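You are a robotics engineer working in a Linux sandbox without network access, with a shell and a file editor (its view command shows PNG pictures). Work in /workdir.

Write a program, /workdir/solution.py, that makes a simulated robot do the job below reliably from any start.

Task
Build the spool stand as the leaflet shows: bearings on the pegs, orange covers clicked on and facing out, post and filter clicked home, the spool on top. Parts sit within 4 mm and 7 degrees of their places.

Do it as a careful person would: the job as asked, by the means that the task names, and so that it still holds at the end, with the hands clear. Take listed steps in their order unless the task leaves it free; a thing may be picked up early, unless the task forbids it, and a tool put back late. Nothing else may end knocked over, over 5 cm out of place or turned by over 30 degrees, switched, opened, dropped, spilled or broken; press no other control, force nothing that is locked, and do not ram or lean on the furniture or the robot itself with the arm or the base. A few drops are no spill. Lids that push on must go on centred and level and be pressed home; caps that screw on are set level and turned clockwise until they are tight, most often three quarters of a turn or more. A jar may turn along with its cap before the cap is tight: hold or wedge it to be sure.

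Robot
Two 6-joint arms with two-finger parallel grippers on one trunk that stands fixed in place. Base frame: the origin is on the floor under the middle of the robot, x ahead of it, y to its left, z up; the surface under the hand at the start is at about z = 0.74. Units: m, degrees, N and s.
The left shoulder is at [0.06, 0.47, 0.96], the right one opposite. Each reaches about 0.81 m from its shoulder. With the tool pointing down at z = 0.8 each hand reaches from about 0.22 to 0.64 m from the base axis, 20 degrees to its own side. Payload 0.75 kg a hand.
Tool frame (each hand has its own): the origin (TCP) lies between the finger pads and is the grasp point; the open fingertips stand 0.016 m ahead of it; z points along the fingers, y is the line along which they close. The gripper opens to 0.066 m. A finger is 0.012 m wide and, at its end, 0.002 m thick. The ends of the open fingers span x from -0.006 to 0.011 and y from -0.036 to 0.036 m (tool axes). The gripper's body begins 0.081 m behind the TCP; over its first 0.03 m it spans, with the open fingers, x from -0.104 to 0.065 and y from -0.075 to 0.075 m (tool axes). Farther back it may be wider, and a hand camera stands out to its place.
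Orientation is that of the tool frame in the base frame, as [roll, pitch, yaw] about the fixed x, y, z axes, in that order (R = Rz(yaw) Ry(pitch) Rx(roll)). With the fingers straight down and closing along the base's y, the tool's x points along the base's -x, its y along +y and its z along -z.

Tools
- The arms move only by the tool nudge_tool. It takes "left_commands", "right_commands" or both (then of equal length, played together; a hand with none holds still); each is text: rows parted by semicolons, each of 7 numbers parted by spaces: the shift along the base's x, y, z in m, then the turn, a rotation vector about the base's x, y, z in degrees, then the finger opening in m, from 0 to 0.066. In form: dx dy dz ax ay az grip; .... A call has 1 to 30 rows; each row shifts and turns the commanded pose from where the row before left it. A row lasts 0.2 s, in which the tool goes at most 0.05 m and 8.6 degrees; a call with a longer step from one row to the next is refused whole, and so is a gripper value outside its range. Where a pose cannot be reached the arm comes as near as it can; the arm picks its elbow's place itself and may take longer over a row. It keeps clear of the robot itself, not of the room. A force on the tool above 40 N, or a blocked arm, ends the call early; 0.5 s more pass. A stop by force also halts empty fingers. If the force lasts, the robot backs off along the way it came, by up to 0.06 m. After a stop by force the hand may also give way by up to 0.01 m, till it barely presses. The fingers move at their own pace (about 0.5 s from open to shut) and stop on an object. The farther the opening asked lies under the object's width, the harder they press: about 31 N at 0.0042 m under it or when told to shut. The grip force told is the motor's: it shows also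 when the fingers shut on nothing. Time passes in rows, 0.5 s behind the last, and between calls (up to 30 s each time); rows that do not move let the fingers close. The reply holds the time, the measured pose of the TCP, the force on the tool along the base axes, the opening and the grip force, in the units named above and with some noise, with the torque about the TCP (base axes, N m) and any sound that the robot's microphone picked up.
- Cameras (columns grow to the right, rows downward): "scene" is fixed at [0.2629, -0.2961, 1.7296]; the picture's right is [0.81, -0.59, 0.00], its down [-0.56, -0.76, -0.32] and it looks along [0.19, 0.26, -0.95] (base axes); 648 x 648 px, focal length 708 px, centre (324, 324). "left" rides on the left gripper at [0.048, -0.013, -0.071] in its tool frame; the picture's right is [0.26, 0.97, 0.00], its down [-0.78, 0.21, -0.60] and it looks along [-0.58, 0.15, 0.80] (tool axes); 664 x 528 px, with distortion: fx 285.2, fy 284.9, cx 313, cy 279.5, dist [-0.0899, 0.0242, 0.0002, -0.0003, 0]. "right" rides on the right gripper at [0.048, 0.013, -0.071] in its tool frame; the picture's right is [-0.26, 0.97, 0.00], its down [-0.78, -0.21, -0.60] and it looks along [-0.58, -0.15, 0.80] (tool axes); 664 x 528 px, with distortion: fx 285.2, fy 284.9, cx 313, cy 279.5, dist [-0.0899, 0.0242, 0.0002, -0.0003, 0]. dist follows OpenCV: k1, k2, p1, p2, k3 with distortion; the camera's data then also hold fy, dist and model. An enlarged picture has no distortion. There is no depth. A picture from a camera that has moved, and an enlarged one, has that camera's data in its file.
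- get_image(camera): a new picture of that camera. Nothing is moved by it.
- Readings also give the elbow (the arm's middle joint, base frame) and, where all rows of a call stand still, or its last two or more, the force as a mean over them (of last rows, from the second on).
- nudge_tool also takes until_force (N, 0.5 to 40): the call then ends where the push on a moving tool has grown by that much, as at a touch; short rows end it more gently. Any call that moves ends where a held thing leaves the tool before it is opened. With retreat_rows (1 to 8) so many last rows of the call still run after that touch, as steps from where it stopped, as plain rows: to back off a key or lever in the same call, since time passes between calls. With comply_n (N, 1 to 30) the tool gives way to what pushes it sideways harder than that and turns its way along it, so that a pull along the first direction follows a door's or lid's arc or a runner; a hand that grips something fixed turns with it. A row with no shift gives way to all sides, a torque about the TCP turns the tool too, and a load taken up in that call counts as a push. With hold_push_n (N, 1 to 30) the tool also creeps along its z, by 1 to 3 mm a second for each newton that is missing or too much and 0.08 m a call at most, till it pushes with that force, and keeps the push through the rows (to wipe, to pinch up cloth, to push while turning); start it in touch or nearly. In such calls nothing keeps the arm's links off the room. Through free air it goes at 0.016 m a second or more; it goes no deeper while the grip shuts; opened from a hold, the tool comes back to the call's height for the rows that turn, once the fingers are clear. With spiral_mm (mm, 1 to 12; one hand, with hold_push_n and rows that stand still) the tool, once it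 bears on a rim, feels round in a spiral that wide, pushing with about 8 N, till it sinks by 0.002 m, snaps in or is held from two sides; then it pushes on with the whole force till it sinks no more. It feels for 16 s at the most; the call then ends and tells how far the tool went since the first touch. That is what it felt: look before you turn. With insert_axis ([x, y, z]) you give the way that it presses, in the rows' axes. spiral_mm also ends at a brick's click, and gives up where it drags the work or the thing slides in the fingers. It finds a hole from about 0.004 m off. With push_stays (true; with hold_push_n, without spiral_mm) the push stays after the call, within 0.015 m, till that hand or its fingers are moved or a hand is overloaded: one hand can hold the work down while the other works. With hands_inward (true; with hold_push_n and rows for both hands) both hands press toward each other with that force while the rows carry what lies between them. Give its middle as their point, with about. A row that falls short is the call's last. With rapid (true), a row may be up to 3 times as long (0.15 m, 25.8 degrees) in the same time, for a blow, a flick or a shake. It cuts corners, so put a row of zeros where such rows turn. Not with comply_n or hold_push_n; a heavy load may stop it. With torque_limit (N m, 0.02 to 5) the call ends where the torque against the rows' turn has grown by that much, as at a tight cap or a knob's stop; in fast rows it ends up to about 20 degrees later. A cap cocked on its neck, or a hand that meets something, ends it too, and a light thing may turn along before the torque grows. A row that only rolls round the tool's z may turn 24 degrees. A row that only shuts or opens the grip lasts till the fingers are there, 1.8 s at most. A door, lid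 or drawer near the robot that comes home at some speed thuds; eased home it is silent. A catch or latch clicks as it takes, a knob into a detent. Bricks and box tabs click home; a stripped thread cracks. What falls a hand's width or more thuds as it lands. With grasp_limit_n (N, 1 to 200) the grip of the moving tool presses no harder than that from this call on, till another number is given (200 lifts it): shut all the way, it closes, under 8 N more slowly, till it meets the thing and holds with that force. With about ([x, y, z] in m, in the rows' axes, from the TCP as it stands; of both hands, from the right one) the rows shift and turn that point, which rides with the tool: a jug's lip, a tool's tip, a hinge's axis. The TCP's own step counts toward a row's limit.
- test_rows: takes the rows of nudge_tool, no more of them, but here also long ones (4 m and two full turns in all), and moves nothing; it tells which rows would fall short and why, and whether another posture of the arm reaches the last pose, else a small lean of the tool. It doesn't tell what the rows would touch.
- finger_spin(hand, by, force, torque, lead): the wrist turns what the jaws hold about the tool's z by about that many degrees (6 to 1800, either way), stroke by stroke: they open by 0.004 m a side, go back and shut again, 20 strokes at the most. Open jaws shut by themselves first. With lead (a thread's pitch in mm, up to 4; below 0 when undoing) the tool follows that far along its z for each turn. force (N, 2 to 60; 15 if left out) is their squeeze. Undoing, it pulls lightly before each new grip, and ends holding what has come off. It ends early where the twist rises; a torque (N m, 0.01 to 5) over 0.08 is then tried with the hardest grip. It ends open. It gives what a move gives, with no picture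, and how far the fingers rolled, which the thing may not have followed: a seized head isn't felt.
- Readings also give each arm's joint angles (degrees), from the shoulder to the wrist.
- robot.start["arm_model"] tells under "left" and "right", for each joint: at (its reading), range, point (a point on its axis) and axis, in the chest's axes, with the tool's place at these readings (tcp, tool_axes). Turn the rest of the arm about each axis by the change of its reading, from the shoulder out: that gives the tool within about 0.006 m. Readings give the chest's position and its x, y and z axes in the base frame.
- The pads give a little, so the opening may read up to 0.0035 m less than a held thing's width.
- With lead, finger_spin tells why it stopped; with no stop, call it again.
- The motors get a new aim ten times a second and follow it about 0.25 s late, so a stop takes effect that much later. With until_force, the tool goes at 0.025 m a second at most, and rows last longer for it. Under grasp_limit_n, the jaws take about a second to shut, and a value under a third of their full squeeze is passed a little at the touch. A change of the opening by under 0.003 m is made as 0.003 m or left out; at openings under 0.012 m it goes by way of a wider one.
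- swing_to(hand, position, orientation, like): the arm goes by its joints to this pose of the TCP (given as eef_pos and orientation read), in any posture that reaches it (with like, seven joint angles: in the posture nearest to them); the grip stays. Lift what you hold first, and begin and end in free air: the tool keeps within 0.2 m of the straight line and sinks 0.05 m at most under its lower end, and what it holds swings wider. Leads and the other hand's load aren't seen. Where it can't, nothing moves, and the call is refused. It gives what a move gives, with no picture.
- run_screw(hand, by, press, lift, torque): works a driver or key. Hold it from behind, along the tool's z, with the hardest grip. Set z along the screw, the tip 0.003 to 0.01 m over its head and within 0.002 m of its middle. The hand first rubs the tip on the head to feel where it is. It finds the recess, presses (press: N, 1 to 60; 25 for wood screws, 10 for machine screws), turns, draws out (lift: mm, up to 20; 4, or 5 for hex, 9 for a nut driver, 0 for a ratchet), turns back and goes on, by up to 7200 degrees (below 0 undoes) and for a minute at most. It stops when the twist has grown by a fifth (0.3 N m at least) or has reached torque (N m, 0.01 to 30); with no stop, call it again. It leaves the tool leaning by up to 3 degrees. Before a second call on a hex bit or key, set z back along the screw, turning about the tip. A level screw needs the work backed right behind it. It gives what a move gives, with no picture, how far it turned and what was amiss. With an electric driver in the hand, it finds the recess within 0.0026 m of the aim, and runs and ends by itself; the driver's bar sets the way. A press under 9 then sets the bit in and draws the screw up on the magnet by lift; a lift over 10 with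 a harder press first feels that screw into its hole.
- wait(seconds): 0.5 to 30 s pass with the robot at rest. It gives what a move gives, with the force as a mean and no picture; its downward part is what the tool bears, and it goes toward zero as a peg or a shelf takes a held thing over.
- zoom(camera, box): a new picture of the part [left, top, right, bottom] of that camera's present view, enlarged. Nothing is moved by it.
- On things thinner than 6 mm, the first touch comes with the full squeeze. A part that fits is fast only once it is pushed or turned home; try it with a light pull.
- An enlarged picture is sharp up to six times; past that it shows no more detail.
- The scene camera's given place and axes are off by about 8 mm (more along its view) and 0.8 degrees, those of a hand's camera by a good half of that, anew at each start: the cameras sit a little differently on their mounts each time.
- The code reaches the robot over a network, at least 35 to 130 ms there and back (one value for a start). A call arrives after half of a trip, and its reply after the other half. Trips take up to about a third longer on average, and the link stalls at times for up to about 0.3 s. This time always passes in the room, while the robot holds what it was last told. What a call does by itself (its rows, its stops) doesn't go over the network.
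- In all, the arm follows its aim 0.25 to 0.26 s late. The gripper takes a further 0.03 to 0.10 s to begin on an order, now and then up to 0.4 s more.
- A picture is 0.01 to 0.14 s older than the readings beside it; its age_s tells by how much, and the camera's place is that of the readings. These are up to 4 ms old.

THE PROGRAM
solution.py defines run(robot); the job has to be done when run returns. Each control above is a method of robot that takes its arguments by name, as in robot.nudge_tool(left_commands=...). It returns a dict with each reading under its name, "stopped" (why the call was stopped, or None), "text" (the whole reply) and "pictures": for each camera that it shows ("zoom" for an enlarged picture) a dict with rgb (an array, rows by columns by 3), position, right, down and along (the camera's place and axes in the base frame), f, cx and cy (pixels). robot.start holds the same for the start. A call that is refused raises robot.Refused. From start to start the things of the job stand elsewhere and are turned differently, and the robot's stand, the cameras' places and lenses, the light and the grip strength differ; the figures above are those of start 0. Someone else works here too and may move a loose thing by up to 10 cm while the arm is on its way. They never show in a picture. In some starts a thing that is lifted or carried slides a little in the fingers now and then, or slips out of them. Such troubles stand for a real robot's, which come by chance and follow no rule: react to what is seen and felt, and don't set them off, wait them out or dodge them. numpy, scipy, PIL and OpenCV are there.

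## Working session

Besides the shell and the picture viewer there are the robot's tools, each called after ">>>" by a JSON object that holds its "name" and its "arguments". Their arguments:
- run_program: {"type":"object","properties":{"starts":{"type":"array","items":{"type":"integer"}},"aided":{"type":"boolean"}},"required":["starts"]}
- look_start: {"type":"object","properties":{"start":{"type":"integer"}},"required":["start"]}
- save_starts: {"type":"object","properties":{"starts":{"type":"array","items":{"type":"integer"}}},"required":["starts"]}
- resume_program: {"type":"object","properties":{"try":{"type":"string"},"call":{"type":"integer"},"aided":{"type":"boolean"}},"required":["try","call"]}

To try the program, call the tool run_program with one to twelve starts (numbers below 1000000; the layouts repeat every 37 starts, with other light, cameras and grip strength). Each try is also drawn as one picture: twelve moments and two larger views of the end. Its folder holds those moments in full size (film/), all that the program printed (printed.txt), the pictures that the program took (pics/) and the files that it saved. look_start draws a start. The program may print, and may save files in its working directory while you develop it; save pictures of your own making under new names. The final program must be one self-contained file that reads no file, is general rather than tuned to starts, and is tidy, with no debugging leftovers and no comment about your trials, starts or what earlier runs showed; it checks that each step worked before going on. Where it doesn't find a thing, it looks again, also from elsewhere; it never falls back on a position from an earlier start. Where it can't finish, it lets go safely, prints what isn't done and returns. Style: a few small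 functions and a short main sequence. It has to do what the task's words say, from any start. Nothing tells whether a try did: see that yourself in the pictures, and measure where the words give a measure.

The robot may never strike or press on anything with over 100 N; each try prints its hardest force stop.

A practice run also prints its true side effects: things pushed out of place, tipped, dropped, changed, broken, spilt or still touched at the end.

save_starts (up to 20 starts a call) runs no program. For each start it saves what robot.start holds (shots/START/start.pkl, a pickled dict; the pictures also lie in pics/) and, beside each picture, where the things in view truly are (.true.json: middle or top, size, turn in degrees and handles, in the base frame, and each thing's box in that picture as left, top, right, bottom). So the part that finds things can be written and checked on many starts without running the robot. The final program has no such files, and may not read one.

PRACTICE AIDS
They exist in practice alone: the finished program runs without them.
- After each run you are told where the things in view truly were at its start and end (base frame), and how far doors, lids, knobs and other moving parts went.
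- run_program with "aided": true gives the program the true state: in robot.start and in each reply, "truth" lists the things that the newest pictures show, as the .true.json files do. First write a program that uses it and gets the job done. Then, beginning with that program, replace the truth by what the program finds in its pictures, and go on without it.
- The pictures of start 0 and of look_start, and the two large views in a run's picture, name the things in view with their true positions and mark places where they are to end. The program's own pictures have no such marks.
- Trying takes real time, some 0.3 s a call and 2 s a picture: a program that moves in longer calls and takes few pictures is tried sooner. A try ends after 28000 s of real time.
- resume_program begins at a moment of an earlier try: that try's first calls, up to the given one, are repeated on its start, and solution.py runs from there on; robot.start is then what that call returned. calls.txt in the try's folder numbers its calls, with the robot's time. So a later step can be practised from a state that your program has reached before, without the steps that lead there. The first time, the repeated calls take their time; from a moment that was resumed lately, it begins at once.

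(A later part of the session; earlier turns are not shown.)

```bash
cd /workdir && cat src/a_geom.py src/b_shapes.py src/c_parts.py
```

```text
import contextlib
import copy
import functools
import itertools

import cv2
import numpy as np
from scipy.optimize import least_squares
from scipy.spatial import ConvexHull
from scipy.spatial.transform import Rotation

# ---------------------------------------------------------------- geometry
# Lengths are in mm and angles in degrees; a pose is a 4 x 4 matrix.

X, Y, Z = np.eye(3)
SAME = np.eye(4)
TABLE = 740.0
norm, inv = np.linalg.norm, np.linalg.inv


def unit(v):
    return np.asarray(v, float) / (norm(v, axis=-1, keepdims=True) + 1e-12)


def pose(at=(0, 0, 0), axes=np.eye(3)):
    T = np.eye(4)
    T[:3, :3], T[:3, 3] = axes, at
    return T


def turn(vector, about=(0, 0, 0)):
    R = cv2.Rodrigues(np.radians(np.asarray(vector, float)))[0]
    return pose(about - R @ np.asarray(about, float), R)


def facing(z, y, at=(0, 0, 0)):
    """The pose with this z axis and a y axis as near to the given one as can be."""
    z = unit(z)
    x = unit(np.cross(y, z))
    return pose(at, np.c_[x, np.cross(z, x), z])


def apply(T, points):
    return np.asarray(points, float) @ T[:3, :3].T + T[:3, 3]


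def gap(A, B):
    """The shift and the rotation vector that take pose A to pose B."""
    R = Rotation.from_matrix(B[:3, :3] @ A[:3, :3].T)
    return np.r_[B[:3, 3] - A[:3, 3], R.as_rotvec(degrees=True)]


def moved(T, step):
    return pose(T[:3, 3] + step[:3], turn(step[3:])[:3, :3] @ T[:3, :3])


def angle(a, b):
    return np.degrees(np.arccos(np.clip(unit(a) @ unit(b), -1, 1)))


# ------------------------------------------------------------------ shapes

def box(x, y, z):
    """Corners of a box; a single number stands for the range from minus to plus it."""
    return np.array(list(itertools.product(*[(-r, r) if np.isscalar(r) else r for r in (x, y, z)])), float)


def rectangle(x, y, z):
    return box(x, y, [z])[[0, 1, 3, 2]]


def ring(radius, z, x=0.0, sides=36):
    a = np.linspace(0, 2 * np.pi, sides, endpoint=False)
    return np.c_[x + radius * np.cos(a), radius * np.sin(a), np.full(sides, z)]


def drum(radius, z, x=0.0, sides=36):
    return np.vstack([ring(radius, h, x, sides) for h in z])


def along_edges(edges, spacing):
    """Rows of point, direction and whatever else is known of an edge, at even steps along each."""
    rows = []
    for a, b, *known in edges:
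        n = max(1, round(norm(b - a) / spacing))
        rows.append(np.c_[a + np.outer((np.arange(n) + 0.5) / n, b - a), [np.hstack([unit(b - a), *known])] * n])
    return np.vstack(rows)


class Shape:
    """Convex solids (colour, corners) with flat marks on them (colour, outline, normal)."""

    def __init__(self, solids, marks=(), spacing=1.5):
        self.colours = np.array([item[0] for item in [*solids, *marks]])
        self.corners = np.vstack([corners for _, corners in solids])
        self.low, self.high = self.corners.min(0), self.corners.max(0)
        self.middle = (self.low + self.high) / 2
        self.radius = norm(self.corners - self.middle, axis=1).max()
        self.planes, edges = [], []
        for k, (_, corners) in enumerate(solids):
            hull = ConvexHull(corners)
            normals = hull.equations[:, :3]
            self.planes.append(np.unique(hull.equations.round(4), axis=0))
            edges += [(*corners[np.delete(hull.simplices[i], side)], normals[i], normals[j], normals[i] + normals[j], k)
                      for (i, side), j in np.ndenumerate(hull.neighbors) if j > i and normals[i] @ normals[j] < 0.9999]
        self.skin = np.r_[self.corners, along_edges(edges, 2 * spacing)[:, :3]]
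        for k, (_, outline, normal) in enumerate(marks, len(solids)):
            edges += [(a, b, normal, normal, unit(a - outline.mean(0)), k) for a, b in zip(outline, np.roll(outline, 1, 0))]
        rows = along_edges(edges, spacing)
        for k, planes in enumerate(self.planes):
            buried = (rows[:, :3] @ planes[:, :3].T + planes[:, 3]).max(1) < 0.05
            rows = rows[~buried | (rows[:, -1] == k) | (rows[:, -1] >= len(solids))]
        self.points, self.tangents, self.n1, self.n2, self.outward = np.split(rows[:, :-1], 5, axis=1)
        self.colour, self.printed = self.colours[rows[:, -1].astype(int)], rows[:, -1] >= len(solids)

    def distance(self, points, limit):
        """How near the points come to the solids (own axes), at most the limit."""
        near = points[((points > self.low - limit) & (points < self.high + limit)).all(1)]
        if not len(near):
            return limit
        return min(limit, *((near @ planes[:, :3].T + planes[:, 3]).max(1).min() for planes in self.planes))

    def hides(self, eye, points):
        """Which points lie behind one of the solids as seen from the eye (own axes)."""
        hidden = np.zeros(len(points), bool)
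        rays = points - eye
        ends = 1 - 0.6 / norm(rays, axis=1)
        for planes in self.planes:
            height = planes[:, :3] @ eye + planes[:, 3] + 0.05
            slope = rays @ planes[:, :3].T
            t = -height / np.where(abs(slope) < 1e-9, 1e-9, slope)
            enter = np.where(slope < 0, t, 0).max(1, initial=0)
            hidden |= (height.max() > 0) & (enter < np.minimum(np.where(slope >= 0, t, 1).min(1, initial=1), ends))
        return hidden


class Body:
    """A shape at a pose."""

    def __init__(self, shape, at=None):
        self.shape, self.pose = shape, at

    @property
    def middle(self):
        return apply(self.pose, self.shape.middle)


def shift_all(bodies, change):
    for body in bodies:
        body.pose = change @ body.pose


def clearance(these, those, limit):
    """The least distance between two sets of bodies, at most the limit."""
    for a, b in itertools.product(these, those):
        if norm(a.middle - b.middle) < a.shape.radius + b.shape.radius + limit:
            T = inv(a.pose) @ b.pose
            limit = b.shape.distance(apply(inv(T), a.shape.skin), a.shape.distance(apply(T, b.shape.skin), limit))
            if limit < 0:
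                break
    return limit


# ------------------------------------------------------------------- parts

def lying(rotation, height=0.0):
    return turn(rotation), height


FLAT = lying(0 * X)


class Kind(Shape):
    """A shape that can be looked for.

    clue: a colour, where that is on the part, and about how wide it shows.
    rests: each way in which it may lie, the usual one first, as a turn and a height over the table.
    twins: turns that leave it the same.
    pinches: a point, an axis and a width at which fingers can hold it. depths: how far their tips go past that point.
    sure: the share of its outline that has to show from afar. yaws: the headings at which it is looked for.
    """

    def __init__(self, name, solids, marks=(), clue=None, rests=(FLAT,), twins=(SAME,), pinches=(), depths=(1, 3, 6),
                 sure=0.4, yaws=range(0, 360, 10), spacing=1.5):
        super().__init__(solids, marks, spacing)
        self.name, self.clue, self.sure, self.yaws = name, clue, sure, yaws
        self.twins, self.pinches, self.depths = twins, pinches, depths
        self.rests = [pose((TABLE + height - apply(T, self.corners)[:, 2].min()) * Z) @ T for T, height in rests]


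def on_sheet(outline):
    return apply(pose([0, -96.5, 0]) @ turn(54.3 * X), outline)


def across(points):
    return points[:, [0, 2, 1]]


HALF_TURNS = (SAME, turn(180 * Z))
SHEET = turn(54.3 * X)[:3, 2]

BASE = Kind(
    'base',
    [('wood', box(70, (-119.8, 74.9), (3.5, 15))), ('black', box(26.5, 32, (15, 33.4))),
     ('black', box(14, (-107.3, -85.3), (15, 29.4)))],
    [('any', rectangle(5.1, 26.9, 33.4) + 13.25 * s * X, Z) for s in (-1, 1)]
    + [('any', rectangle(9.75, 6.7, 29.4) - 96.3 * Y, Z)],
    clue=('black', (0, 0, 28), 62), rests=[lying(0 * X, 3.5)], spacing=2)
FRAME = Kind(
    'frame',
    [('teal', corners) for corners in [
        drum(14, (0, 7), -40), drum(14, (0, 7), 40), box(40, (-14, 1.9), (0, 7)), box(21.9, (-13.9, -4.2), (7, 15.3)),
        np.r_[box(25, (-32.2, -14), (0, 7)), box(23.65, (-34, -14), (1, 6))],
        *(np.r_[drum(3.8, (7, 19.4), x, 16), ring(3.15, 20.5, x, 16)] for x in (-40, 40))]],
    clue=('teal', (0, -10, 7), 56), rests=[FLAT, lying(155 * X), lying(-90 * X), lying(-129 * X)],
    pinches=[((0, -24, 5.5), X, 50), ((0, -16, 5.5), Y, 36), ((-39, 0, 5.5), Y, 28), ((39, 0, 5.5), Y, 28),
             ((0, -8, 7.6), Z, 15.3), ((0, -25, 3.5), Z, 7)])
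COVER = Kind(
    'cover', [('orange', np.r_[drum(14, (0, 9), -40), drum(14, (0, 9), 40)])],
    [('any', ring(radius, 9, x), Z) for x in (-40, 40) for radius in (7.7, 8.7)],
    clue=('orange', (0, 0, 6), 56), rests=[FLAT, lying(180 * X), lying(90 * X)], twins=HALF_TURNS,
    pinches=[((x, 0, 6), Y, 28) for x in (-35, 0, 35)] + [((0, y, 4.5), Z, 9) for y in (-9, 9)])
BEARING = Kind(
    'bearing', [('steel', drum(11, (-3.5, 3.5)))],
    [(colour, ring(radius, 3.5 * s), s * Z) for s in (-1, 1) for colour, radius in (('red', 9.3), ('steel', 6))],
    clue=('red', (0, 0, 3.5), 12), rests=[lying(0 * X, 12), FLAT, lying(90 * X)],
    twins=[turn(a * Z) @ flip for a in range(0, 360, 15) for flip in (SAME, turn(180 * X))],
    pinches=[((0, 0, z), X, 22) for z in (0, 2.5)], depths=(3, 5.5), sure=0.28)
POST = Kind(
    'post',
    [('white', box(11, 8, (14, 58))), ('white', box(8, 5, (0, 14))),
     ('white', np.r_[box(6, 3.25, (58, 67)), box(5.2, 2.45, (58, 68.5))])],
    clue=('grey', (0, 0, 36), 36), rests=[lying(90 * X), lying(90 * Y)], twins=HALF_TURNS,
    pinches=[((0, 0, z), axis, width) for z in (50, 25) for axis, width in ((X, 22), (Y, 16))])
FILTER = Kind(
    'filter', [('green', box(11.2, 10.2, (0, 17.6))), ('green', across(drum(11, (-12, 12))) + 23.6 * Z)],
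    [('any', across(ring(8.4, 12.5 * s)) + 23.6 * Z, s * Y) for s in (-1, 1)],
    clue=('green', (0, 0, 17), 30), rests=[lying(90 * Y), lying(82 * X), FLAT], twins=HALF_TURNS,
    pinches=[((0, 0, 9), X, 22.4), ((0, 0, 9), Y, 20.4), ((0, 0, 23.6), Y, 25), ((0, 0, 21), X, 22.4)])
SPOOL = Kind(
    'spool',
    [('black', drum(70, (19.65, 22.5), 0, 72)), ('black', drum(70, (-22.5, -19.65), 0, 72)),
     ('purple', drum(58, (-19.65, 19.65), 0, 72))],
    [('any', ring(26, 22.5 * s), s * Z) for s in (-1, 1)],
    clue=('purple', (0, 0, 0), 60), rests=[lying(90 * X, 7), lying(90 * X), FLAT], twins=(SAME, turn(180 * Y)),
    pinches=[((0, 52, 0), Z, 45)], depths=[6], spacing=3)
RACK = Kind('rack', [('black', box(98, 18, (0, 5)))] + [('', drum(6, (5, 12), x, 8)) for x in (-78, -26, 26, 78)],
            clue=('black', (0, 0, 5), 78), twins=HALF_TURNS, spacing=3)
HOLDER_SOLIDS = [('dull', box(25, 25, (0, 5))), ('dull', box(14, 11, (5, 19)))]
HOLDER = Kind('holder', HOLDER_SOLIDS)
HELD_POST = Kind('post in its holder', [*HOLDER_SOLIDS, ('white', box(11, 8, (19, 63.5))), ('white', box(6, 3.25, (63.5, 74)))],
                 clue=('grey', (0, 0, 15), 56))
CHOCK = Kind('chock', [('', box(55, 36, (0, 20)))], spacing=4)
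LEAFLET = Kind(
    'leaflet', [('pale', np.r_[on_sheet(box(210, (0, 326), [0])), box(210, [96.5], [0])])],
    [('black', on_sheet(rectangle((104, 171), (27, 67), 0)), SHEET), ('wood', on_sheet(rectangle((79, 174), (10, 84), 0)), SHEET),
     ('black', on_sheet(ring(23, 0) + [-19, 66, 0]), SHEET), ('black', on_sheet(ring(16, 0) + [-147, 59, 0]), SHEET)],
    clue=('purple', on_sheet([-24, 68, 0]), 18), yaws=range(-130, -46, 4), spacing=8)


STAND = Body(Shape([('', box((-100, 172), 500, (700, 834)))], spacing=10), SAME)
NEIGHBOUR = Shape([('', box((200, 900), (0, 400), (700, 805)))], spacing=10)
WRIST = Shape([('', box((120, 330), 38, 38))], spacing=6)
PALM = Shape([('', corners) for corners in [
    box((-25, 35), 80, (-109, -75)), box((35, 70), 31, (-105, -65)), box((-117, -57), 32, (-140, -87)),
    box((-57, -20), 20, (-135, -76)), box(43, 40, (-240, -104))]], spacing=4)
PADS, EYE = pose([3.6, 0, 12]), np.array([48, 0, -71])


@functools.cache
def fingers(opening):
    sections = [box(x, np.add(y, opening / 2), [z]) for x, y, z in [
        ((-1.4, 8.6), (0, 2), 16), ((-14.1, 15.7), (3.5, 17.5), -20), ((-17, 17.3), (4.3, 21), -28),
        ((-27, 28), (6, 25.5), -48), (20, (6.5, 25.5), -72)]]
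    pieces = [('black', sections[:2]), ('', sections[1:3]), ('', sections[2:])]
    return Shape([(colour, np.vstack(piece) * [1, s, 1]) for colour, piece in pieces for s in (-1, 1)])
```

```bash
cd /workdir && cat src/d_vision.py src/f_survey.py
```

```text
# ------------------------------------------------------------------ vision

# Hue, tolerance and least chroma of each colour, where the table counts as neutral.
HUES = {'red': (26, 14, 0.12), 'orange': (52, 12, 0.14), 'wood': (72, 25, 0.04), 'green': (173, 20, 0.15),
        'teal': (211, 19, 0.13), 'grey': (250, 45, 0.025), 'purple': (290, 18, 0.12)}


def ramp(x, low, high):
    return np.clip((x - low) / (high - low), 0, 1)


class View:
    """A picture without distortion, with the pose of its camera and the fingers in front of it."""

    def __init__(self, picture, table_colour, at, mount, fingers):
        self.rgb = np.float32(picture['rgb'] / table_colour)
        self.soft = cv2.GaussianBlur(self.rgb, (0, 0), 0.7)
        self.f, self.centre = picture['f'], np.array([picture['cx'], picture['cy']]) - 0.5
        self.size = np.array(self.rgb.shape[1::-1])
        self.pose, self.mount, self.fingers = at, mount, fingers
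        self.maps = {}

    def project(self, points):
        local = apply(inv(self.pose), points)
        depth = np.maximum(local[..., 2:], 1.0)
        return self.f * local[..., :2] / depth + self.centre, depth[..., 0]

    def onto(self, pixel, height):
        """Where the ray through a pixel comes down to this height."""
        ray = self.pose[:3, :3] @ np.r_[(pixel - self.centre) / self.f, 1]
        return self.pose[:3, 3] + ray * (height - self.pose[2, 3]) / min(ray[2], -1e-3)

    def likeness(self, colour):
        """How much each pixel looks like a colour, from 0 to 1."""
        if colour not in self.maps:
            rgb = self.soft
            if colour == 'grey':
                rgb = rgb / (cv2.medianBlur(np.uint8(np.clip(rgb, 0, 1.7) * 150), 121) / 150 + 0.01)
            r, g, b = np.moveaxis(rgb / (rgb.sum(2, keepdims=True) + 0.15), 2, 0)
            chroma = (r - g) / 2 ** 0.5 + 1j * (r + g - 2 * b) / 6 ** 0.5
            lit = ramp(self.soft.max(2), 0.25, 0.4)
            if colour in HUES:
                hue, tolerance, least = HUES[colour]
                off = abs(np.angle(chroma * np.exp(-1j * np.radians(hue)), deg=True))
                like = ramp(off / tolerance, 1.3, 0.7) * ramp(abs(chroma) / least, 0.5, 1) * (lit if least < 0.1 else 1)
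            elif colour == 'black':
                like = ramp(rgb.max(2), 0.7, 0.4)
            elif colour == 'pale':
                like = ramp(abs(chroma), 0.14, 0.09) * lit
            elif colour in ('white', 'dull'):
                like = self.likeness('pale') * (ramp(rgb[..., 2], 0.3, 1.35) if colour == 'white' else ramp(rgb[..., 0], 1.3, 0.5))
            else:
                like = 1 - self.likeness('red') if colour == 'steel' else np.ones_like(lit)
            self.maps[colour] = np.float32(like)
        return self.maps[colour]


def sample(image, spots):
    return cv2.remap(image, np.float32(spots), None, cv2.INTER_LINEAR, borderMode=cv2.BORDER_REPLICATE)


def in_front(view, body, others):
    """Those of the others that may hide some of a body."""
    eye = view.pose[:3, 3]
    ray = body.middle - eye
    return [other for other in others for way in [other.middle - eye]
            if norm(way - ray * np.clip(way @ ray / (ray @ ray), 0, 1)) < other.shape.radius + body.shape.radius]


class Edges:
    """The edge points of a body that a view should show."""

    def __init__(self, view, body, others=()):
        self.view, self.body, shape = view, body, body.shape
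        rays = unit(apply(inv(body.pose), view.pose[:3, 3]) - shape.points)
        c1, c2 = (rays * shape.n1).sum(1), (rays * shape.n2).sum(1)
        crease = (np.minimum(c1, c2) > 0.1) & (((shape.n1 * shape.n2).sum(1) < 0.85) | shape.printed)
        index = np.flatnonzero(((c1 * c2 < 0) & ~shape.printed | crease) & (shape.colour != ''))
        self.whole = len(index)
        world = apply(body.pose, shape.points[index])
        pixel, depth = view.project(world)
        shown = ((pixel > 3) & (pixel < view.size - 4)).all(1) & (depth > 15)
        for other in {body, *in_front(view, body, [*others, Body(view.fingers, view.pose @ inv(view.mount))])}:
            back = inv(other.pose)
            shown[shown] = ~other.shape.hides(apply(back, view.pose[:3, 3]), apply(back, world[shown]))
        index, world, self.pixel = index[shown], world[shown], pixel[shown]
        self.points, self.colour, self.count = shape.points[index], shape.colour[index], len(index)
        self.border = (~crease | shape.printed)[index] & (self.colour != 'any')
        self.scale = view.f / np.median(depth[shown]) if self.count else 1.0
        self.along, outward = (unit(view.project(world + 0.1 * v[index] @ body.pose[:3, :3].T)[0] - self.pixel)
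                               for v in (shape.tangents, shape.outward))
        self.normal = self.along[:, ::-1] * [1, -1]
        self.normal *= np.where((self.normal * outward).sum(1) < 0, -1, 1)[:, None]

    def likeness(self, spots, chosen=slice(None)):
        """How much the picture has each point's own colour at that point's row of spots."""
        like = np.zeros(spots.shape[:2], np.float32)
        for colour in set(self.colour[chosen]):
            own = self.colour[chosen] == colour
            like[own] = sample(self.view.likeness(colour), spots[own])
        return like

    def contrast(self, shifts, step):
        """The mean contrast across the borders for each of some shifts across the picture."""
        chosen = np.flatnonzero(self.border)[::1 + self.border.sum() // 90]
        sides = [np.float32(self.pixel[chosen, None] + self.scale * (shifts + way * step * self.normal[chosen, None])) for way in (-1, 1)]
        inner, outer = (self.likeness(side, chosen) for side in sides)
        change = np.square(np.subtract(*(sample(self.view.soft, side) for side in sides))) @ np.ones(3, np.float32)
        return (inner - outer + 0.5 * inner * outer * change / (change + 0.15 ** 2)).mean(0)

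    def scan(self, reach):
        """Note the picture's edges within reach of each point."""
        self.step = step = max(1.0, reach * self.scale / 14)
        n = max(5, int(reach * self.scale / step)) + 4
        offsets = step * np.arange(-n, n + 1)
        spots = self.pixel[:, None] + offsets[:, None] * self.normal[:, None]
        soft = cv2.GaussianBlur(self.view.rgb, (0, 0), 0.8 * step)
        strip = np.mean([sample(soft, spots + k * step * self.along[:, None]) for k in (-1.5, 0, 1.5)], 0)
        slope = norm(strip[:, 2:] - strip[:, :-2], axis=2)
        before, peak, after = slope[:, 1:-3], slope[:, 2:-2], slope[:, 3:-1]
        self.offsets = offsets[3:-3] + step * np.clip((after - before) / (4 * peak - 2 * before - 2 * after + 1e-6), -0.5, 0.5)
        like = self.likeness(spots)
        inner, outer = like[:, :-6], like[:, 6:]
        self.strength = (peak > before) * (peak >= after) * peak ** 2 / (peak ** 2 + 0.06 ** 2) * inner * np.where(
            self.border[:, None], 1 - 0.6 * outer, 0.5 * outer)
        return self

    def match(self, width):
        """For each point: where it is, how far its edge lies off, a weight, and the direction of that."""
        view = self.view
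        world = apply(self.body.pose, self.points)
        pixel, depth = view.project(world)
        off = self.offsets - ((pixel - self.pixel) * self.normal).sum(1)[:, None]
        weights = self.strength * np.exp(-0.5 * (off / max(width * self.scale, 0.8 * self.step)) ** 2)
        total = weights.sum(1)
        slant = -((pixel - view.centre) * self.normal).sum(1) / view.f
        off = (weights * off).sum(1) / (total + 1e-9) * depth / view.f
        return world, off, total / (total + 0.25), np.c_[self.normal, slant] @ view.pose[:3, :3].T

    def found(self):
        """How many of the border points lie on an edge of the picture."""
        return int(np.sum(self.match(0.3)[2][self.border] > 0.4))


class Group:
    """Bodies and views that move as one; the spread is how far they may be off along and about the pivot's axes."""

    def __init__(self, members, pivot, spread):
        self.members, self.pivot, self.total = members, pivot, np.zeros(6)
        self.prior = (np.asarray(spread, float) + 1e-4) ** -2

    def move(self, step):
        self.total = self.total + step
        shift_all(self.members, self.pivot @ moved(SAME, step) @ inv(self.pivot))

    def shift(self, way):
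        self.move(np.r_[way @ self.pivot[:3, :3], 0, 0, 0])

    def slopes(self, edges, points, directions):
        """How each kind of move takes edge points along their directions, as their view sees it."""
        axes, sign = self.pivot[:3, :3], (edges.body in self.members) - (edges.view in self.members)
        return sign * np.c_[directions @ axes, np.radians(np.cross(points - self.pivot[:3, 3], directions)) @ axes]


def fit(views, bodies, groups, reach, others=()):
    """Move the groups till the bodies' edges lie on the pictures' edges; gives the matched edges."""
    prior = np.concatenate([group.prior for group in groups])
    while True:
        edges = [Edges(view, body, [*bodies, *others]) for view in views for body in bodies
                 if any((body in group.members) != (view in group.members) for group in groups)]
        edges = [e.scan(reach) for e in edges if e.count]
        for width in reach * np.array([0.6, 0.6, 0.45, 0.45, 0.3, 0.3, 0.2, 0.2]):
            H, g = np.diag(prior), -prior * np.concatenate([group.total for group in groups])
            for e in edges:
                world, off, weight, direction = e.match(width)
                J = np.hstack([group.slopes(e, world, direction) for group in groups])
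                weight = weight / (0.15 + 1.0 / e.scale + 0.3 * width) ** 2
                H += J.T @ (J * weight[:, None])
                g += J.T @ (weight * off)
            for group, step in zip(groups, np.linalg.solve(H, g).reshape(-1, 6)):
                group.move(step)
        if reach < 1.3:
            return edges
        reach /= 2


def best_fit(view, body, group, starts, reach, others=()):
    """Fit a body from several starting steps, and keep the fit that the view bears out best."""
    first, total, results = body.pose, group.total, []
    for start in starts:
        body.pose, group.total = first, total
        group.move(start)
        group.shift(align(view, [body], reach, others)[1])
        edges = fit([view], [body], [group], 2, others)
        score = sum((e.match(0.3)[2] - 0.35).sum() for e in edges) - 0.3 * group.prior @ group.total ** 2
        results.append((score, body.pose, group.total))
    _, body.pose, group.total = max(results, key=lambda r: r[0])


def support(edges, body, doubt=5):
    """The share of a body's border that the pictures bear out."""
    own = [e for e in edges if e.body is body]
    return sum(e.found() for e in own) / (sum(e.border.sum() for e in own) + doubt)


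def spots(view, kind, rests, others):
    """Resting poses of a kind at the patches of its colour that have about its size."""
    colour, point, size = kind.clue
    _, _, stats, centres = cv2.connectedComponentsWithStats(np.uint8(view.likeness(colour) > 0.5))
    for (area, centre), rest in itertools.product(zip(stats[1:, 4], centres[1:]), rests):
        own = apply(rest, point)
        spot = view.onto(centre, own[2])
        width = area ** 0.5 * view.project(spot)[1] / view.f
        taken = any(other.shape.distance(apply(inv(other.pose), [spot]), 5) < 1 for other in others)
        if 0.45 < width / size < 1.8 and 215 < spot[0] < 850 and -750 < spot[1] < 430 and not taken:
            yield [turn(yaw * Z, spot) @ pose(spot - own) @ rest for yaw in kind.yaws]


def align(view, bodies, reach, others=()):
    """The shift of bodies across the picture at which their colours suit it best, as (contrast, shift)."""
    edges = [e for body in bodies for e in [Edges(view, body, [*bodies, *others])] if e.border.sum() > 7]
    if not edges:
        return 0.0, np.zeros(3)
    shifts = np.stack(np.meshgrid(*[np.linspace(-reach, reach, 17)] * 2), 2).reshape(-1, 2)
    contrast = np.average([e.contrast(shifts, max(1.0, reach / 8)) for e in edges], 0, [e.border.sum() ** 0.5 for e in edges])
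    best = np.argmax(contrast - 0.03 * norm(shifts, axis=1) / reach)
    return contrast[best], view.pose[:3, :2] @ shifts[best]


def best_match(view, kind, guesses, reach, others=()):
    """The guess that suits the view best once it is aligned, as (contrast, pose)."""
    tries = [(*align(view, [Body(kind, guess)], reach, others), guess) for guess in guesses]
    contrast, shift, guess = max(tries, key=lambda t: t[0])
    return contrast, pose(shift) @ guess


def sightings(view, kind, rests, spread, others=()):
    """The matched edges of all things of a kind that a view shows."""
    for guesses in spots(view, kind, rests, others):
        contrast, guess = best_match(view, kind, guesses, np.clip(0.5 * kind.radius, 8, kind.clue[2]), others)
        if contrast > 0.1:
            body = Body(kind, guess)
            body.pose = pose(view.onto(view.project(body.middle)[0], apply(guesses[0], kind.middle)[2]) - body.middle) @ guess
            yield from fit([view], [body], [Group([body], pose(body.middle), spread)], max(3, kind.radius / 7), others)


# ------------------------------------------------------------------ survey

ON_TABLE = [10, 10, 0.3, 0.1, 0.1, 8]
COUNTS = {BASE: 1, SPOOL: 1, RACK: 1, FRAME: 2, COVER: 2}


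def landmarks(views):
    """The clear sightings in views that may be centimetres off, as (edges, thing, twin)."""
    seen = []
    for kind, count in COUNTS.items():
        found = [e for view in views for e in sightings(view, kind, kind.rests[:1], [20, 20, 20, 5, 5, 10]) if e.count > 0.6 * e.whole]
        things = []
        for e in sorted(found, key=lambda e: -support([e], e.body)):
            if support([e], e.body) < 0.75:
                break
            alike = [(norm(gap(thing.pose, e.body.pose @ twin) * [1, 1, 0, 0, 0, 1.5]), thing, twin)
                     for thing in things for twin in kind.twins]
            distance, thing, twin = min(alike, key=lambda a: a[0], default=(np.inf, None, None))
            if distance < 60:
                seen.append((e, thing, twin))
            elif len(things) < count:
                own = e.body.pose @ inv(kind.rests[0])
                yaw = np.degrees(np.arctan2(own[1, 1], own[0, 1])) - 90
                things.append(Body(kind, pose(e.body.pose[:3, 3] * [1, 1, 0]) @ turn(yaw * Z) @ kind.rests[0]))
                seen.append((e, things[-1], SAME))
    return seen


def calibrate(arms, views, doubt):
    """Find how far each joint is from its reading: all views have to agree on what lies where on the table."""
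    marks = []
    for e, thing, twin in landmarks(views):
        world, off, weight, _ = e.match(0.3)
        pixel, depth = e.view.project(world)
        pixel += (off * e.view.f / depth)[:, None] * e.normal
        marks.append((e, thing, apply(inv(twin), e.points), pixel, 8 * weight / e.count ** 0.5))
    things, usual = {thing: thing.pose for _, thing, *_ in marks}, np.array([arm.usual_offsets for arm in arms])
    spread = np.r_[doubt * np.tile([1.0, 0.8, 0.8, 2.5, 1.5, 2.5], 2), np.tile([1, 1, 1, 0.2, 0.2, 0.2], len(views)), np.full(3 * len(things), 100)]

    def misfit(x):
        offsets, shakes, slides = np.split(x * spread, [12, 12 + 6 * len(views)])
        for arm, offset in zip(arms, usual + offsets.reshape(2, 6)):
            arm.offsets = arm.usual_offsets = offset
        for view, shake in zip(views, shakes.reshape(-1, 6)):
            view.pose = moved(forward(view.arm.side, view.reading + view.arm.offsets) @ view.mount, shake)
        for (thing, start), (dx, dy, yaw) in zip(things.items(), slides.reshape(-1, 3)):
            thing.pose = moved(start, [dx, dy, 0, 0, 0, yaw])
        return np.concatenate([x, *(((e.view.project(apply(thing.pose, points))[0] - pixel) * e.normal).sum(1) * weight
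                                    for e, thing, points, pixel, weight in marks)])
    misfit(least_squares(misfit, np.zeros(len(spread)), loss='soft_l1', max_nfev=25).x)


def confirm(views, body, others):
    """Fit a body on the table to all views, each of which may be a little off; gives the share of it that they bear out."""
    views = [copy.copy(view) for view in views]
    groups = [Group([view], pose(body.middle), [1, 1, 1, 0.3, 0.3, 0.3]) for view in views]
    edges = fit(views, [body], [Group([body], pose(body.middle), ON_TABLE), *groups], 4, others)
    return support(edges, body, 0.5 * max([e.whole for e in edges], default=1))


def find(views, kind, rests, known):
    """The things of a kind that the views show and that aren't inside known ones, as (support, body), best first."""
    found = [(confirm(views, e.body, known), e.body) for view in views for e in sightings(view, kind, rests, ON_TABLE, known)
             if support([e], e.body) > 0.3 and e.count > 0.4 * e.whole and clearance([e.body], known, 0) > -2 - kind.radius / 15]
    best = []
    for share, body in sorted(found, key=lambda f: -f[0]):
        if all(norm(body.middle - other.middle) > 12 for other in [*known, *(other for _, other in best)]):
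            best.append((share, body))
    return best
```

```bash
cd /workdir && cat src/e_kin.py src/g_plan.py src/h_arm.py
```

```text
# -------------------------------------------------------------- kinematics

LIMITS = np.array([[-175, 175], [-100, 66], [27, 172], [-165, 165], [10, 118], [-165, 165]], float)
UPPER_ARM, ELBOW_BEND, FOREARM, HAND = 305.94, 11.31, 300.0, 199.8
WEIGHTS, GIVE = np.array([0, 0, 2.08, 0, -0.41, 0, 1]) / 1.745, np.array([0, 0.17, 0.2, 0.21, 0.03, 0])
TOOL = pose(HAND * X, np.c_[-Z, Y, X])


def shoulder(side):
    """The side is 1 for the right arm and -1 for the left."""
    return np.array([59.7, -470.0 * side, 960.2])


def links(side, q):
    """The poses of an arm's six links and of its tool."""
    steps = [pose(shoulder(side)) @ turn(side * q[0] * Z), turn(q[1] * Y), pose([60, 0, 300]) @ turn((q[2] - 90) * Y),
             turn(side * q[3] * X), pose(FOREARM * X) @ turn(q[4] * Y), turn(side * q[5] * X), TOOL]
    return list(itertools.accumulate(steps, np.matmul))


def forward(side, q):
    return links(side, q)[-1]


def backward(side, T):
    """The joint angles for a tool pose, with the elbow up; stretched out if it is too far."""
    wrist = T[:3, 3] - HAND * T[:3, 2] - shoulder(side)
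    d, a, b = norm(wrist), UPPER_ARM, FOREARM
    heading = np.degrees(np.arctan2(wrist[1], wrist[0]))
    rise, near, bend = np.degrees(np.arccos(np.clip(
        [wrist[2] / d, (a * a + d * d - b * b) / (2 * a * d), (a * a + b * b - d * d) / (2 * a * b)], -1, 1)))
    R = (turn(heading * Z) @ turn((rise - near - bend + 90) * Y))[:3, :3].T @ T[:3, :3] @ TOOL[:3, :3].T
    wrist = [side * np.arctan2(R[1, 0], -R[2, 0]), np.arccos(np.clip(R[0, 0], -1, 1)), side * np.arctan2(R[0, 1], R[0, 2])]
    return np.r_[side * heading, rise - near - ELBOW_BEND, 180 + ELBOW_BEND - bend, np.degrees(wrist)]


def sag(side, q):
    """How far the arm's weight pulls each joint from its aim."""
    heights = np.array([[link[2, 3] for link in links(side, q + step)] for step in np.eye(7, 6)]) @ WEIGHTS
    return GIVE * (heights[6] - heights[:6])


def strain(side, T):
    """A cost that grows as a tool pose takes the joints to their limits."""
    q = backward(side, T)
    slack = np.minimum(q - LIMITS[:, 0], LIMITS[:, 1] - q)
    return np.exp(-slack / 12).sum() + (q[3] / 150) ** 2 + (q[5] / 300) ** 2 if slack.min() > 0 else np.inf


# ---------------------------------------------------------------- planning

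class Trouble(Exception):
    """A step has not worked."""


def hand(T, opening):
    return [Body(fingers(round(opening)), T), Body(PALM, T)]


def backed(T, distance):
    return T @ pose(-distance * Z)


def bottom(bodies):
    return min(apply(body.pose, body.shape.corners)[:, 2].min() for body in bodies)


def room(bodies, obstacles, limit):
    """How far bodies stay from the table and the obstacles, at most the limit."""
    return clearance(bodies, obstacles, min(limit, bottom(bodies) - TABLE))


def hidden(part, eye, others):
    """The share of a part that other bodies hide from an eye."""
    points = apply(part.pose, part.shape.skin[::1 + len(part.shape.skin) // 60])
    return np.any([other.shape.hides(apply(inv(other.pose), eye), apply(inv(other.pose), points)) for other in others], 0).mean()


def crowding(free):
    return 6 * np.exp(-free / 1.5) if free > 1.0 else np.inf


def cheapest(options, extra_cost, count, slack=0.0):
    """The best few of (cost, option), with an extra cost that is only worked out where it can matter."""
    best = []
    for cost, option in sorted(options, key=lambda o: o[0])[:3000]:
        if cost + slack >= (best[-1][0] if len(best) == count else np.inf):
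            break
        cost += extra_cost(option)
        if cost < np.inf:
            best = sorted([*best, (cost, option)], key=lambda o: o[0])[:count]
    return best


def choose(ranked, purpose):
    """The first of some (cost, option)."""
    if not ranked or ranked[0][0] == np.inf:
        raise Trouble(f'there is no way to {purpose}')
    return ranked[0][1]


class Grasp:
    """A pose of the tool in a part's axes and the part's width there; closing may twist the part."""

    def __init__(self, tool, width, twist=0, plain=None):
        self.tool, self.width, self.twist, self.plain = tool, width, twist, tool if plain is None else plain
        self.original = self
        self.opening = 66 if twist else min(66, width + 12)

    def on(self, part):
        T = part.pose @ self.tool
        return turn(self.twist * Z, (T @ PADS)[:3, 3]) @ T

    def twin(self, twin):
        grasp = Grasp(twin @ self.tool, self.width, 0, twin @ self.plain)
        grasp.original = self
        return grasp

    def slipped(self, tool):
        return Grasp(tool, self.width, 0, self.plain)

    def squared(self):
        """The nearest tool pose at which both pads lie flat on the part."""
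        pads, axis = self.tool @ PADS, self.plain[:3, 1]
        z, at = pads[:3, 2], pads[:3, 3]
        return facing(z - axis * (z @ axis), axis, at - axis * ((at - self.plain[:3, 3]) @ axis)) @ inv(PADS)


@functools.cache
def grasps(kind):
    """All (cost, grasp) in which the hand touches a part with its fingertips alone."""
    found = {}
    for (point, axis, width), sign, swing, depth in itertools.product(kind.pinches, (1, -1), range(0, 360, 15), kind.depths):
        tool = pose(point) @ turn(swing * axis) @ facing(np.roll(axis, 1), sign * axis) @ pose([-3.6, 0, depth - 16])
        if clearance(hand(tool, width + 8), [Body(kind, SAME)], 4) > 3.3:
            edge_on = kind is BEARING and max(0, 3 - 6 * abs(unit(apply(tool, EYE))[2]))
            for grasp in map(Grasp(tool, width).twin, kind.twins):
                found[tuple((grasp.tool + 0.0123).round(1).flat)] = 1.5 / (depth + 1) + edge_on, grasp
    return list(found.values())


def posture(side, T):
    """A cost of a tool pose near the table, least with the fingers straight down and the joints at ease."""
    return (angle(T[:3, 2], -Z) / 45) ** 2 + strain(side, T) if T[2, 2] < -0.45 else np.inf


def access(side, T, opening, obstacles):
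    """The cost of bringing a hand to a pose along its fingers."""
    free = min(room(hand(backed(T, distance), opening), obstacles, 6) for distance in (0, 10, 30))
    return crowding(free) + 0.3 * strain(side, backed(T, 50))


def picks(side, part, obstacles):
    """The best (cost, grasp) to pick a part up."""
    options = [(cost + posture(side, grasp.on(part)) + abs(twist) / 5, grasp)
               for cost, plain in grasps(part.shape) if abs((part.pose @ plain.tool)[2, 1]) < 0.3
               for twist in (range(-45, 46, 15) if part.shape in (FRAME, COVER) else [0])
               for grasp in [Grasp(plain.tool, plain.width, twist)]]

    def extra_cost(grasp):
        T = grasp.on(part)
        closing = [Body(fingers(round(width)), T) for width in np.arange(grasp.width, grasp.opening, 8)]
        return (access(side, T, grasp.opening, obstacles) + crowding(clearance(hand(T, grasp.opening), [part], 6))
                + (np.inf if clearance(closing, obstacles, 1) < 0.5 else 0))
    return cheapest(options, extra_cost, 120, 0.5)


def drags(part, obstacles):
    """The best (cost, (side, tool pose, way)) to drag a part with the shut fingertips on top of it."""
    options = []
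    for (point, *_), side, lean, roll in itertools.product(part.shape.pinches, (1, -1), range(0, 51, 10), range(0, 360, 45)):
        spot = apply(part.pose, point)
        while part.shape.distance(apply(inv(part.pose), [spot]), 3) < 3:
            spot += Z
        outward = unit((spot - shoulder(side)) * [1, 1, 0])
        T = facing(np.tan(np.radians(lean)) * outward - Z, outward, spot) @ turn(roll * Z) @ pose([-3.6, 0, -16])
        cost = posture(side, T)
        options += [(cost + norm((spot + way)[:2] - [400, -250 * side]) / 20, (side, T, way)) for way in ring(70, 0, sides=12)]

    def extra_cost(option):
        side, T, way = option
        free = [clearance([Body(part.shape, step @ part.pose), *hand(step @ T, 0)], obstacles, 30)
                for share in (0.3, 0.6, 1) for step in [pose(share * way + 2 * Z)]]
        return access(side, backed(T, 4), 0, [part, *obstacles]) + crowding(min(free)) + (30 - free[-1]) / 5 + strain(side, pose(way) @ T)
    return cheapest(options, extra_cost, 1)


def placings(side, holds, seat, obstacles, count):
    """The best of the (cost, grasp) to put a part into its seat."""
    def extra_cost(grasp):
        start, end = (seat.goal(out) @ grasp.tool for out in (seat.depth + 8, seat.stop))
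        return (access(side, end, grasp.width + 6, obstacles) + 0.3 * strain(side, start)
                + crowding(room(hand(start, grasp.width) + hand(end, grasp.width), obstacles, 6)))
    return cheapest([(cost + posture(side, seat.goal() @ grasp.tool), grasp) for cost, grasp in holds], extra_cost, count, 0.3)


def meeting(kind, side, first, second, obstacles):
    """The cost and the part's pose for a hand-over from the arm on this side."""
    sharing = crowding(clearance(hand(first.tool, first.opening), hand(second.tool, second.opening), 9) - 2)
    if sharing == np.inf:
        return np.inf, None
    sharing += 4 * hidden(Body(kind, SAME), apply(backed(second.tool, 25), EYE), hand(first.tool, first.width))
    a, b = first.tool[:3, 2], second.tool[:3, 2]
    own = facing(a + b + 0.01 * first.tool[:3, 0], side * (a - b), (first.tool[:3, 3] + second.tool[:3, 3]) / 2)
    options = []
    for at, pitch, yaw in itertools.product([(400, 30, 890), (380, 0, 960)], range(-60, 61, 30), (-25, 0, 25)):
        P = pose(at) @ turn(yaw * Z) @ turn(pitch * Y) @ facing(-Z, Y) @ inv(own)
        options.append((strain(side, P @ first.tool) + strain(-side, P @ second.tool) + (pitch / 90) ** 2 + (at[2] - 890) / 100, P))
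    best = cheapest(options, lambda P: crowding(room(hand(P @ first.tool, 66) + hand(P @ second.tool, 66), obstacles, 30) - 20), 1)
    return (sharing + best[0][0] / 3, best[0][1]) if best else (np.inf, None)


def hand_over_cost(kind, side, holds, takes, obstacles, later=lambda grasp: 0.0):
    """The cost and the two grasps of the best hand-over between two lists of (cost, grasp)."""
    between = np.degrees(np.arccos(0.99999 * np.inner(*([grasp.tool[:3, 2] for _, grasp in them] for them in (holds, takes)))))
    costs = np.add.outer([cost for cost, _ in holds], [cost for cost, _ in takes]) + 2 + ((between - 130) / 60) ** 2
    options = [(costs[i, j], (holds[i][1], takes[j][1])) for i, j in zip(*np.nonzero(between > 80))]

    def extra_cost(pair):
        cost = meeting(kind, side, *pair, obstacles)[0]
        return cost + later(pair[1].original) if cost < np.inf else cost
    return (cheapest(options, extra_cost, 1, 0.7) or [(np.inf, (None, None))])[0]


def route(holds, seat, obstacles):
    """From lists of (cost, grasp) for each side: the side and grasp that lead to a seat most easily.

    The third value is the grasp with which the other hand has to take over, or None.
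    """
    kind, found = seat.kind, [(np.inf, None)]
    holds = {side: own for side, own in holds.items() if own}
    for side, own in holds.items():
        alike = {grasp.twin(twin): (cost, grasp) for cost, grasp in own for twin in kind.twins}
        for cost, best in placings(side, [(cost, twin) for twin, (cost, _) in alike.items()], seat, obstacles, 1):
            found.append((cost, (side, alike[best][1], None)))
    if min(cost for cost, _ in found) < 5:
        return min(found, key=lambda o: o[0])
    last = {side: [(cost, grasp.twin(twin)) for cost, grasp in placings(side, grasps(kind), seat, obstacles, 10)
                   for twin in kind.twins] for side in (1, -1)}
    for side, own in holds.items():
        if last[-side]:
            cost, pair = hand_over_cost(kind, side, own[:40], last[-side], obstacles)
            found.append((cost, (side, *pair)))
    for side, own in holds.items():
        if last[side] and min(cost for cost, _ in found) > (least := last[side][0][0] + 2.5) + own[0][0] + 4:
            cost, pair = hand_over_cost(kind, side, own[:5], grasps(kind), obstacles, functools.cache(
                lambda grasp: hand_over_cost(kind, -side, [(0, grasp)], last[side], obstacles)[0] - least))
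            found.append((cost + least, (side, *pair)))
    return min(found, key=lambda o: o[0])


class Seat:
    """Where a kind of part belongs on another; it goes in against that one's z axis.

    Measured from home, the part first touches at depth, is surely in at bite, and is let go at stop.
    play is how far it may shift and turn in there.
    """

    def __init__(self, kind, on, at, depth=0, bite=0, stop=0, play=(0.2, 0.2, 2, 1, 1, 1)):
        self.kind, self.on, self.at = kind, on, at
        self.depth, self.bite, self.stop, self.play = depth, bite, stop, play
        self.part, self.done = None, False

    def goal(self, out=0.0):
        return self.on.part.pose @ pose(out * Z) @ self.at

    def miss(self, part):
        """How far a part stands out of this seat, and how far it is off to the side where it has to go in."""
        off = gap(self.at, inv(self.on.part.pose) @ part.pose)
        reach = {FRAME: 25, COVER: 40, POST: 8, FILTER: 6, SPOOL: 45}.get(self.kind, 0)
        return off[2], norm([*off[:2], reach * np.radians(off[5])])


def leaflet_steps(base):
    frames = [Seat(FRAME, base, facing(s * X, Z, (9.75 * s, 0, 49.5)), 18, 3, 0, (0.7, 0.7, 1, 2.5, 0.7, 1)) for s in (1, -1)]
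    rollers = [seat for frame in frames for seat in [
        *(Seat(BEARING, frame, pose((x, 0, 10.5)), 13.5, 12.4, 10) for x in (-40, 40)), Seat(COVER, frame, pose(15.45 * Z), 5, 2.6, 1)]]
    post = Seat(POST, base, pose((0, -96.3, 15.4)), 14, 11)
    return [*frames, *rollers, post, Seat(FILTER, post, pose(58 * Z), 10.5, 7.5), Seat(SPOOL, base, facing(X, Z, (0, 0, 119.9)), 4, 2, 0, [2] * 6)]


# -------------------------------------------------------------------- arms

# How far each joint's aim has to lead it before it moves, and how far a move of it then scatters.
PLAY = np.array([0.15, 0.8, 0.4, 0.16, 0.18, 0.12])
SCATTER = np.array([0.1, 0.13, 0.2, 0.13, 0.2, 0.2])
# Degrees that each joint gives per N m.
SOFTNESS = np.array([1.3, 0.22, 0.25, 0.6, 0.45, 1.0])
DETOURS = [(0, 0), (0, 40), (0, 90), (0, 160), (120, 40), (0, 240)]


class Arm:
    """One arm with its gripper and camera. Poses and joint angles are the true ones, as far as known."""

    def __init__(self, cell, name, side):
        self.cell, self.name, self.side = cell, name, side
        self.offsets = self.usual_offsets = np.zeros(6)
        self.held = self.grasp = self.table_colour = None
        self.opening, self.doubt = 66, 1.0
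        self.read(cell.robot.start)
        self.aim = self.reading - sag(side, self.q)
        self.lens = {key: value for key, value in cell.robot.start['pictures'][name].items() if key != 'rgb'}
        self.mount = inv(self.pose) @ facing(self.lens['along'], self.lens['down'], 1000 * self.lens['position'])

    def read(self, reply):
        axes = Rotation.from_euler('xyz', reply[self.name + '_orientation'], degrees=True).as_matrix()
        self.reading = backward(self.side, pose(1000 * np.array(reply[self.name + '_eef_pos']), axes))
        self.width, self.force = 1000 * reply[self.name + '_width'], np.array(reply[self.name + '_ft_force'])
        if self.held:
            self.held.pose = self.pose @ inv(self.grasp.tool)

    @property
    def q(self):
        return self.reading + self.offsets

    @property
    def pose(self):
        return forward(self.side, self.q)

    @property
    def other(self):
        return next(arm for arm in self.cell.arms if arm is not self)

    def correct(self, seen):
        """Take over the tool's pose as it was seen; that holds till the arm travels on."""
        self.offsets, self.doubt = backward(self.side, seen) - self.reading, 0.25
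        if self.held:
            self.grasp = self.grasp.slipped(inv(self.held.pose) @ self.pose)

    def bodies(self, q=None):
        """Hand, forearm and what is held, now or at other joint angles."""
        chain = links(self.side, self.q if q is None else q)
        load = [Body(self.held.shape, chain[-1] @ inv(self.grasp.tool))] if self.held else []
        return [*hand(chain[-1], self.width), Body(WRIST, chain[3]), *load]

    def send(self, aims, rest=1):
        """Lead the motors' aim through these joint angles; gives the last reply."""
        rows = []
        for aim in aims:
            for q in np.linspace(self.aim, aim, int(abs(aim - self.aim).max() / 4) + 2)[1:]:
                step = gap(forward(self.side, self.aim), forward(self.side, q))
                parts = int(max(norm(step[:3]) / 45, norm(step[3:]) / 8)) + 1
                rows += [step / parts] * parts
                self.aim = q
        rows = [' '.join(f'{v:.6f}' for v in (*row[:3] / 1000, *row[3:], self.opening / 1000)) for row in rows + [np.zeros(6)] * rest]
        for k in range(0, len(rows), 30):
            reply = self.cell.robot.nudge_tool(**{self.name + '_commands': ';'.join(rows[k:k + 30])})
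            for arm in self.cell.arms:
                arm.read(reply)
            self.cell.snaps += any(sound in reply['text'] for sound in ('snap', 'click'))
            if reply['stopped']:
                self.aim = self.reading - sag(self.side, self.q)
                raise Trouble(f'the {self.name} arm was stopped: {reply["stopped"]}')
        if self.held and abs(self.width + 1 - self.grasp.width) > 4:
            raise Trouble(f'the {self.held.shape.name} has slipped in the {self.name} hand')
        return reply

    def follow(self, stops, learn=1.0):
        """Go through these joint angles, leading each joint by its play, and learn from the miss."""
        aims, q = [], self.q
        for stop in stops:
            lead = PLAY * np.sign(np.round(stop - q, 2))
            aims += [q + lead, stop + lead]
            q = stop
        reply = self.send([aim - self.offsets - sag(self.side, aim) for aim in aims])
        self.aim = self.aim + learn * (lead != 0) * np.clip(self.q - q, -3, 3)
        return reply

    def slide(self, goal, learn=0.6):
        """Take the tool to a pose on a straight line."""
        start, step = self.pose, gap(self.pose, goal)
        n = int(max(norm(step[:3]) / 30, norm(step[3:]) / 10)) + 1
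        return self.follow([backward(self.side, moved(start, step * (k + 1) / n)) for k in range(n)], learn)

    def settle(self, goal, tolerance, tries=8, spot=SAME, weights=np.diag([1, 1, 1, 0.6, 0.6, 0.6]), learn=0.4):
        """Bring a spot that rides with the tool close to a pose, each time with as few joints as will do."""
        for _ in range(tries):
            miss = weights @ gap(self.pose @ spot, goal)
            if norm(miss) < tolerance:
                return True
            J = weights @ np.array([gap(self.pose @ spot, forward(self.side, self.q + 0.01 * e) @ spot) for e in np.eye(6)]).T / 0.01
            options = []
            for used in itertools.product((0, 1), repeat=6):
                step = np.linalg.solve((J * used).T @ (J * used) + 0.05 * np.eye(6), (J * used).T @ miss)
                options.append((norm(miss - J @ step) ** 2 + norm(J * used * SCATTER) ** 2, step))
            self.follow([self.q + min(options[1:], key=lambda o: o[0])[1]], learn)
        return norm(weights @ gap(self.pose @ spot, goal)) < tolerance

    def bear_down(self, goal, spot, force):
        """Keep the tool at a pose and lead each joint so that a spot that rides with it presses straight down."""
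        q = backward(self.side, goal)
        heights = np.array([(forward(self.side, q + step) @ spot)[2, 3] for step in np.eye(7, 6)])
        torques = force * np.degrees(heights[6] - heights[:6]) / 1000
        self.send([q - self.offsets - sag(self.side, q) + SOFTNESS * torques + PLAY * np.clip(torques, -1, 1)])

    def travel(self, goal):
        """Take the tool to a pose through free air, over what is in the way."""
        obstacles = self.cell.obstacles(self.held) + self.other.bodies()
        ends = self.q, backward(self.side, goal)
        at_ends = min(free - 0.3 * abs(free) - 1 for q in ends for free in [room(self.bodies(q), obstacles, 40)])
        for margin, detours in itertools.product((25, 12), sorted(itertools.product(DETOURS, repeat=2), key=np.sum)):
            between = [np.clip(backward(self.side, pose([0, -self.side * aside, up]) @ T), *LIMITS.T)
                       for (aside, up), T in zip(detours, (self.pose, goal)) if up]
            stops = [ends[0], *between, ends[1]]
            path = np.vstack([np.linspace(a, b, int(norm((b - a) * [1, 1, 1, 0.4, 0.4, 0.25]) / 1.5) + 2) for a, b in zip(stops, stops[1:])])
            if all(room(self.bodies(q), obstacles, 30) >= min(margin, at_ends) for q in np.r_[path[3::7], path]):
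                self.offsets, self.doubt = self.usual_offsets, 1.0
                return self.follow(stops[1:])
        raise Trouble(f'the {self.name} arm has no free way')

    def grip(self, opening):
        self.opening = opening
        return self.send([], rest=3)

    def picture(self, points=None):
        """An undistorted picture, enlarged on some points."""
        frame = [0, 0, 664, 528]
        if points is not None:
            local = apply(inv(self.pose @ self.mount), points)
            rays = np.clip(local[:, :2] / np.maximum(local[:, 2:], 10), -1.3, 1.3)
            r2 = (rays ** 2).sum(1, keepdims=True)
            pixels = self.lens['f'] * rays * (1 + self.lens['dist'][0] * r2 + self.lens['dist'][1] * r2 ** 2)
            middle = np.clip((pixels.min(0) + pixels.max(0)) / 2 + [self.lens['cx'], self.lens['cy']], 40, [624, 488])
            half = np.maximum(np.ptp(pixels, axis=0) / 2 + 4, 55)
            frame = np.clip(np.r_[middle - half, middle + half], 0, frame[2:] * 2).astype(int).tolist()
        return self.cell.robot.zoom(camera=self.name, box=frame)['pictures']['zoom']

    def learn_camera(self, pictures):
        """Learn the camera's tint from the table, and its true place from the open fingers."""
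        self.table_colour = np.median(np.vstack([picture['rgb'][20:200].reshape(-1, 3) for picture in pictures[:2]]), 0)
        views = [View(picture, self.table_colour, self.mount, inv(self.mount), fingers(66)) for picture in pictures]
        own = Body(fingers(round(self.width)), SAME)
        own.pose = pose(align(views[0], [own], 14)[1])
        fit(views, [own], [Group([own], SAME, [6, 6, 6, 0.4, 0.4, 0.4])], 6)
        self.mount = inv(own.pose) @ self.mount

    def view(self, picture, reading):
        at = forward(self.side, reading + self.offsets) @ self.mount
        view = View(picture, self.table_colour, at, self.mount, fingers(round(self.width)))
        view.arm, view.reading = self, reading
        return view

    def look(self, points=None):
        return self.view(self.picture(points), self.reading)
```

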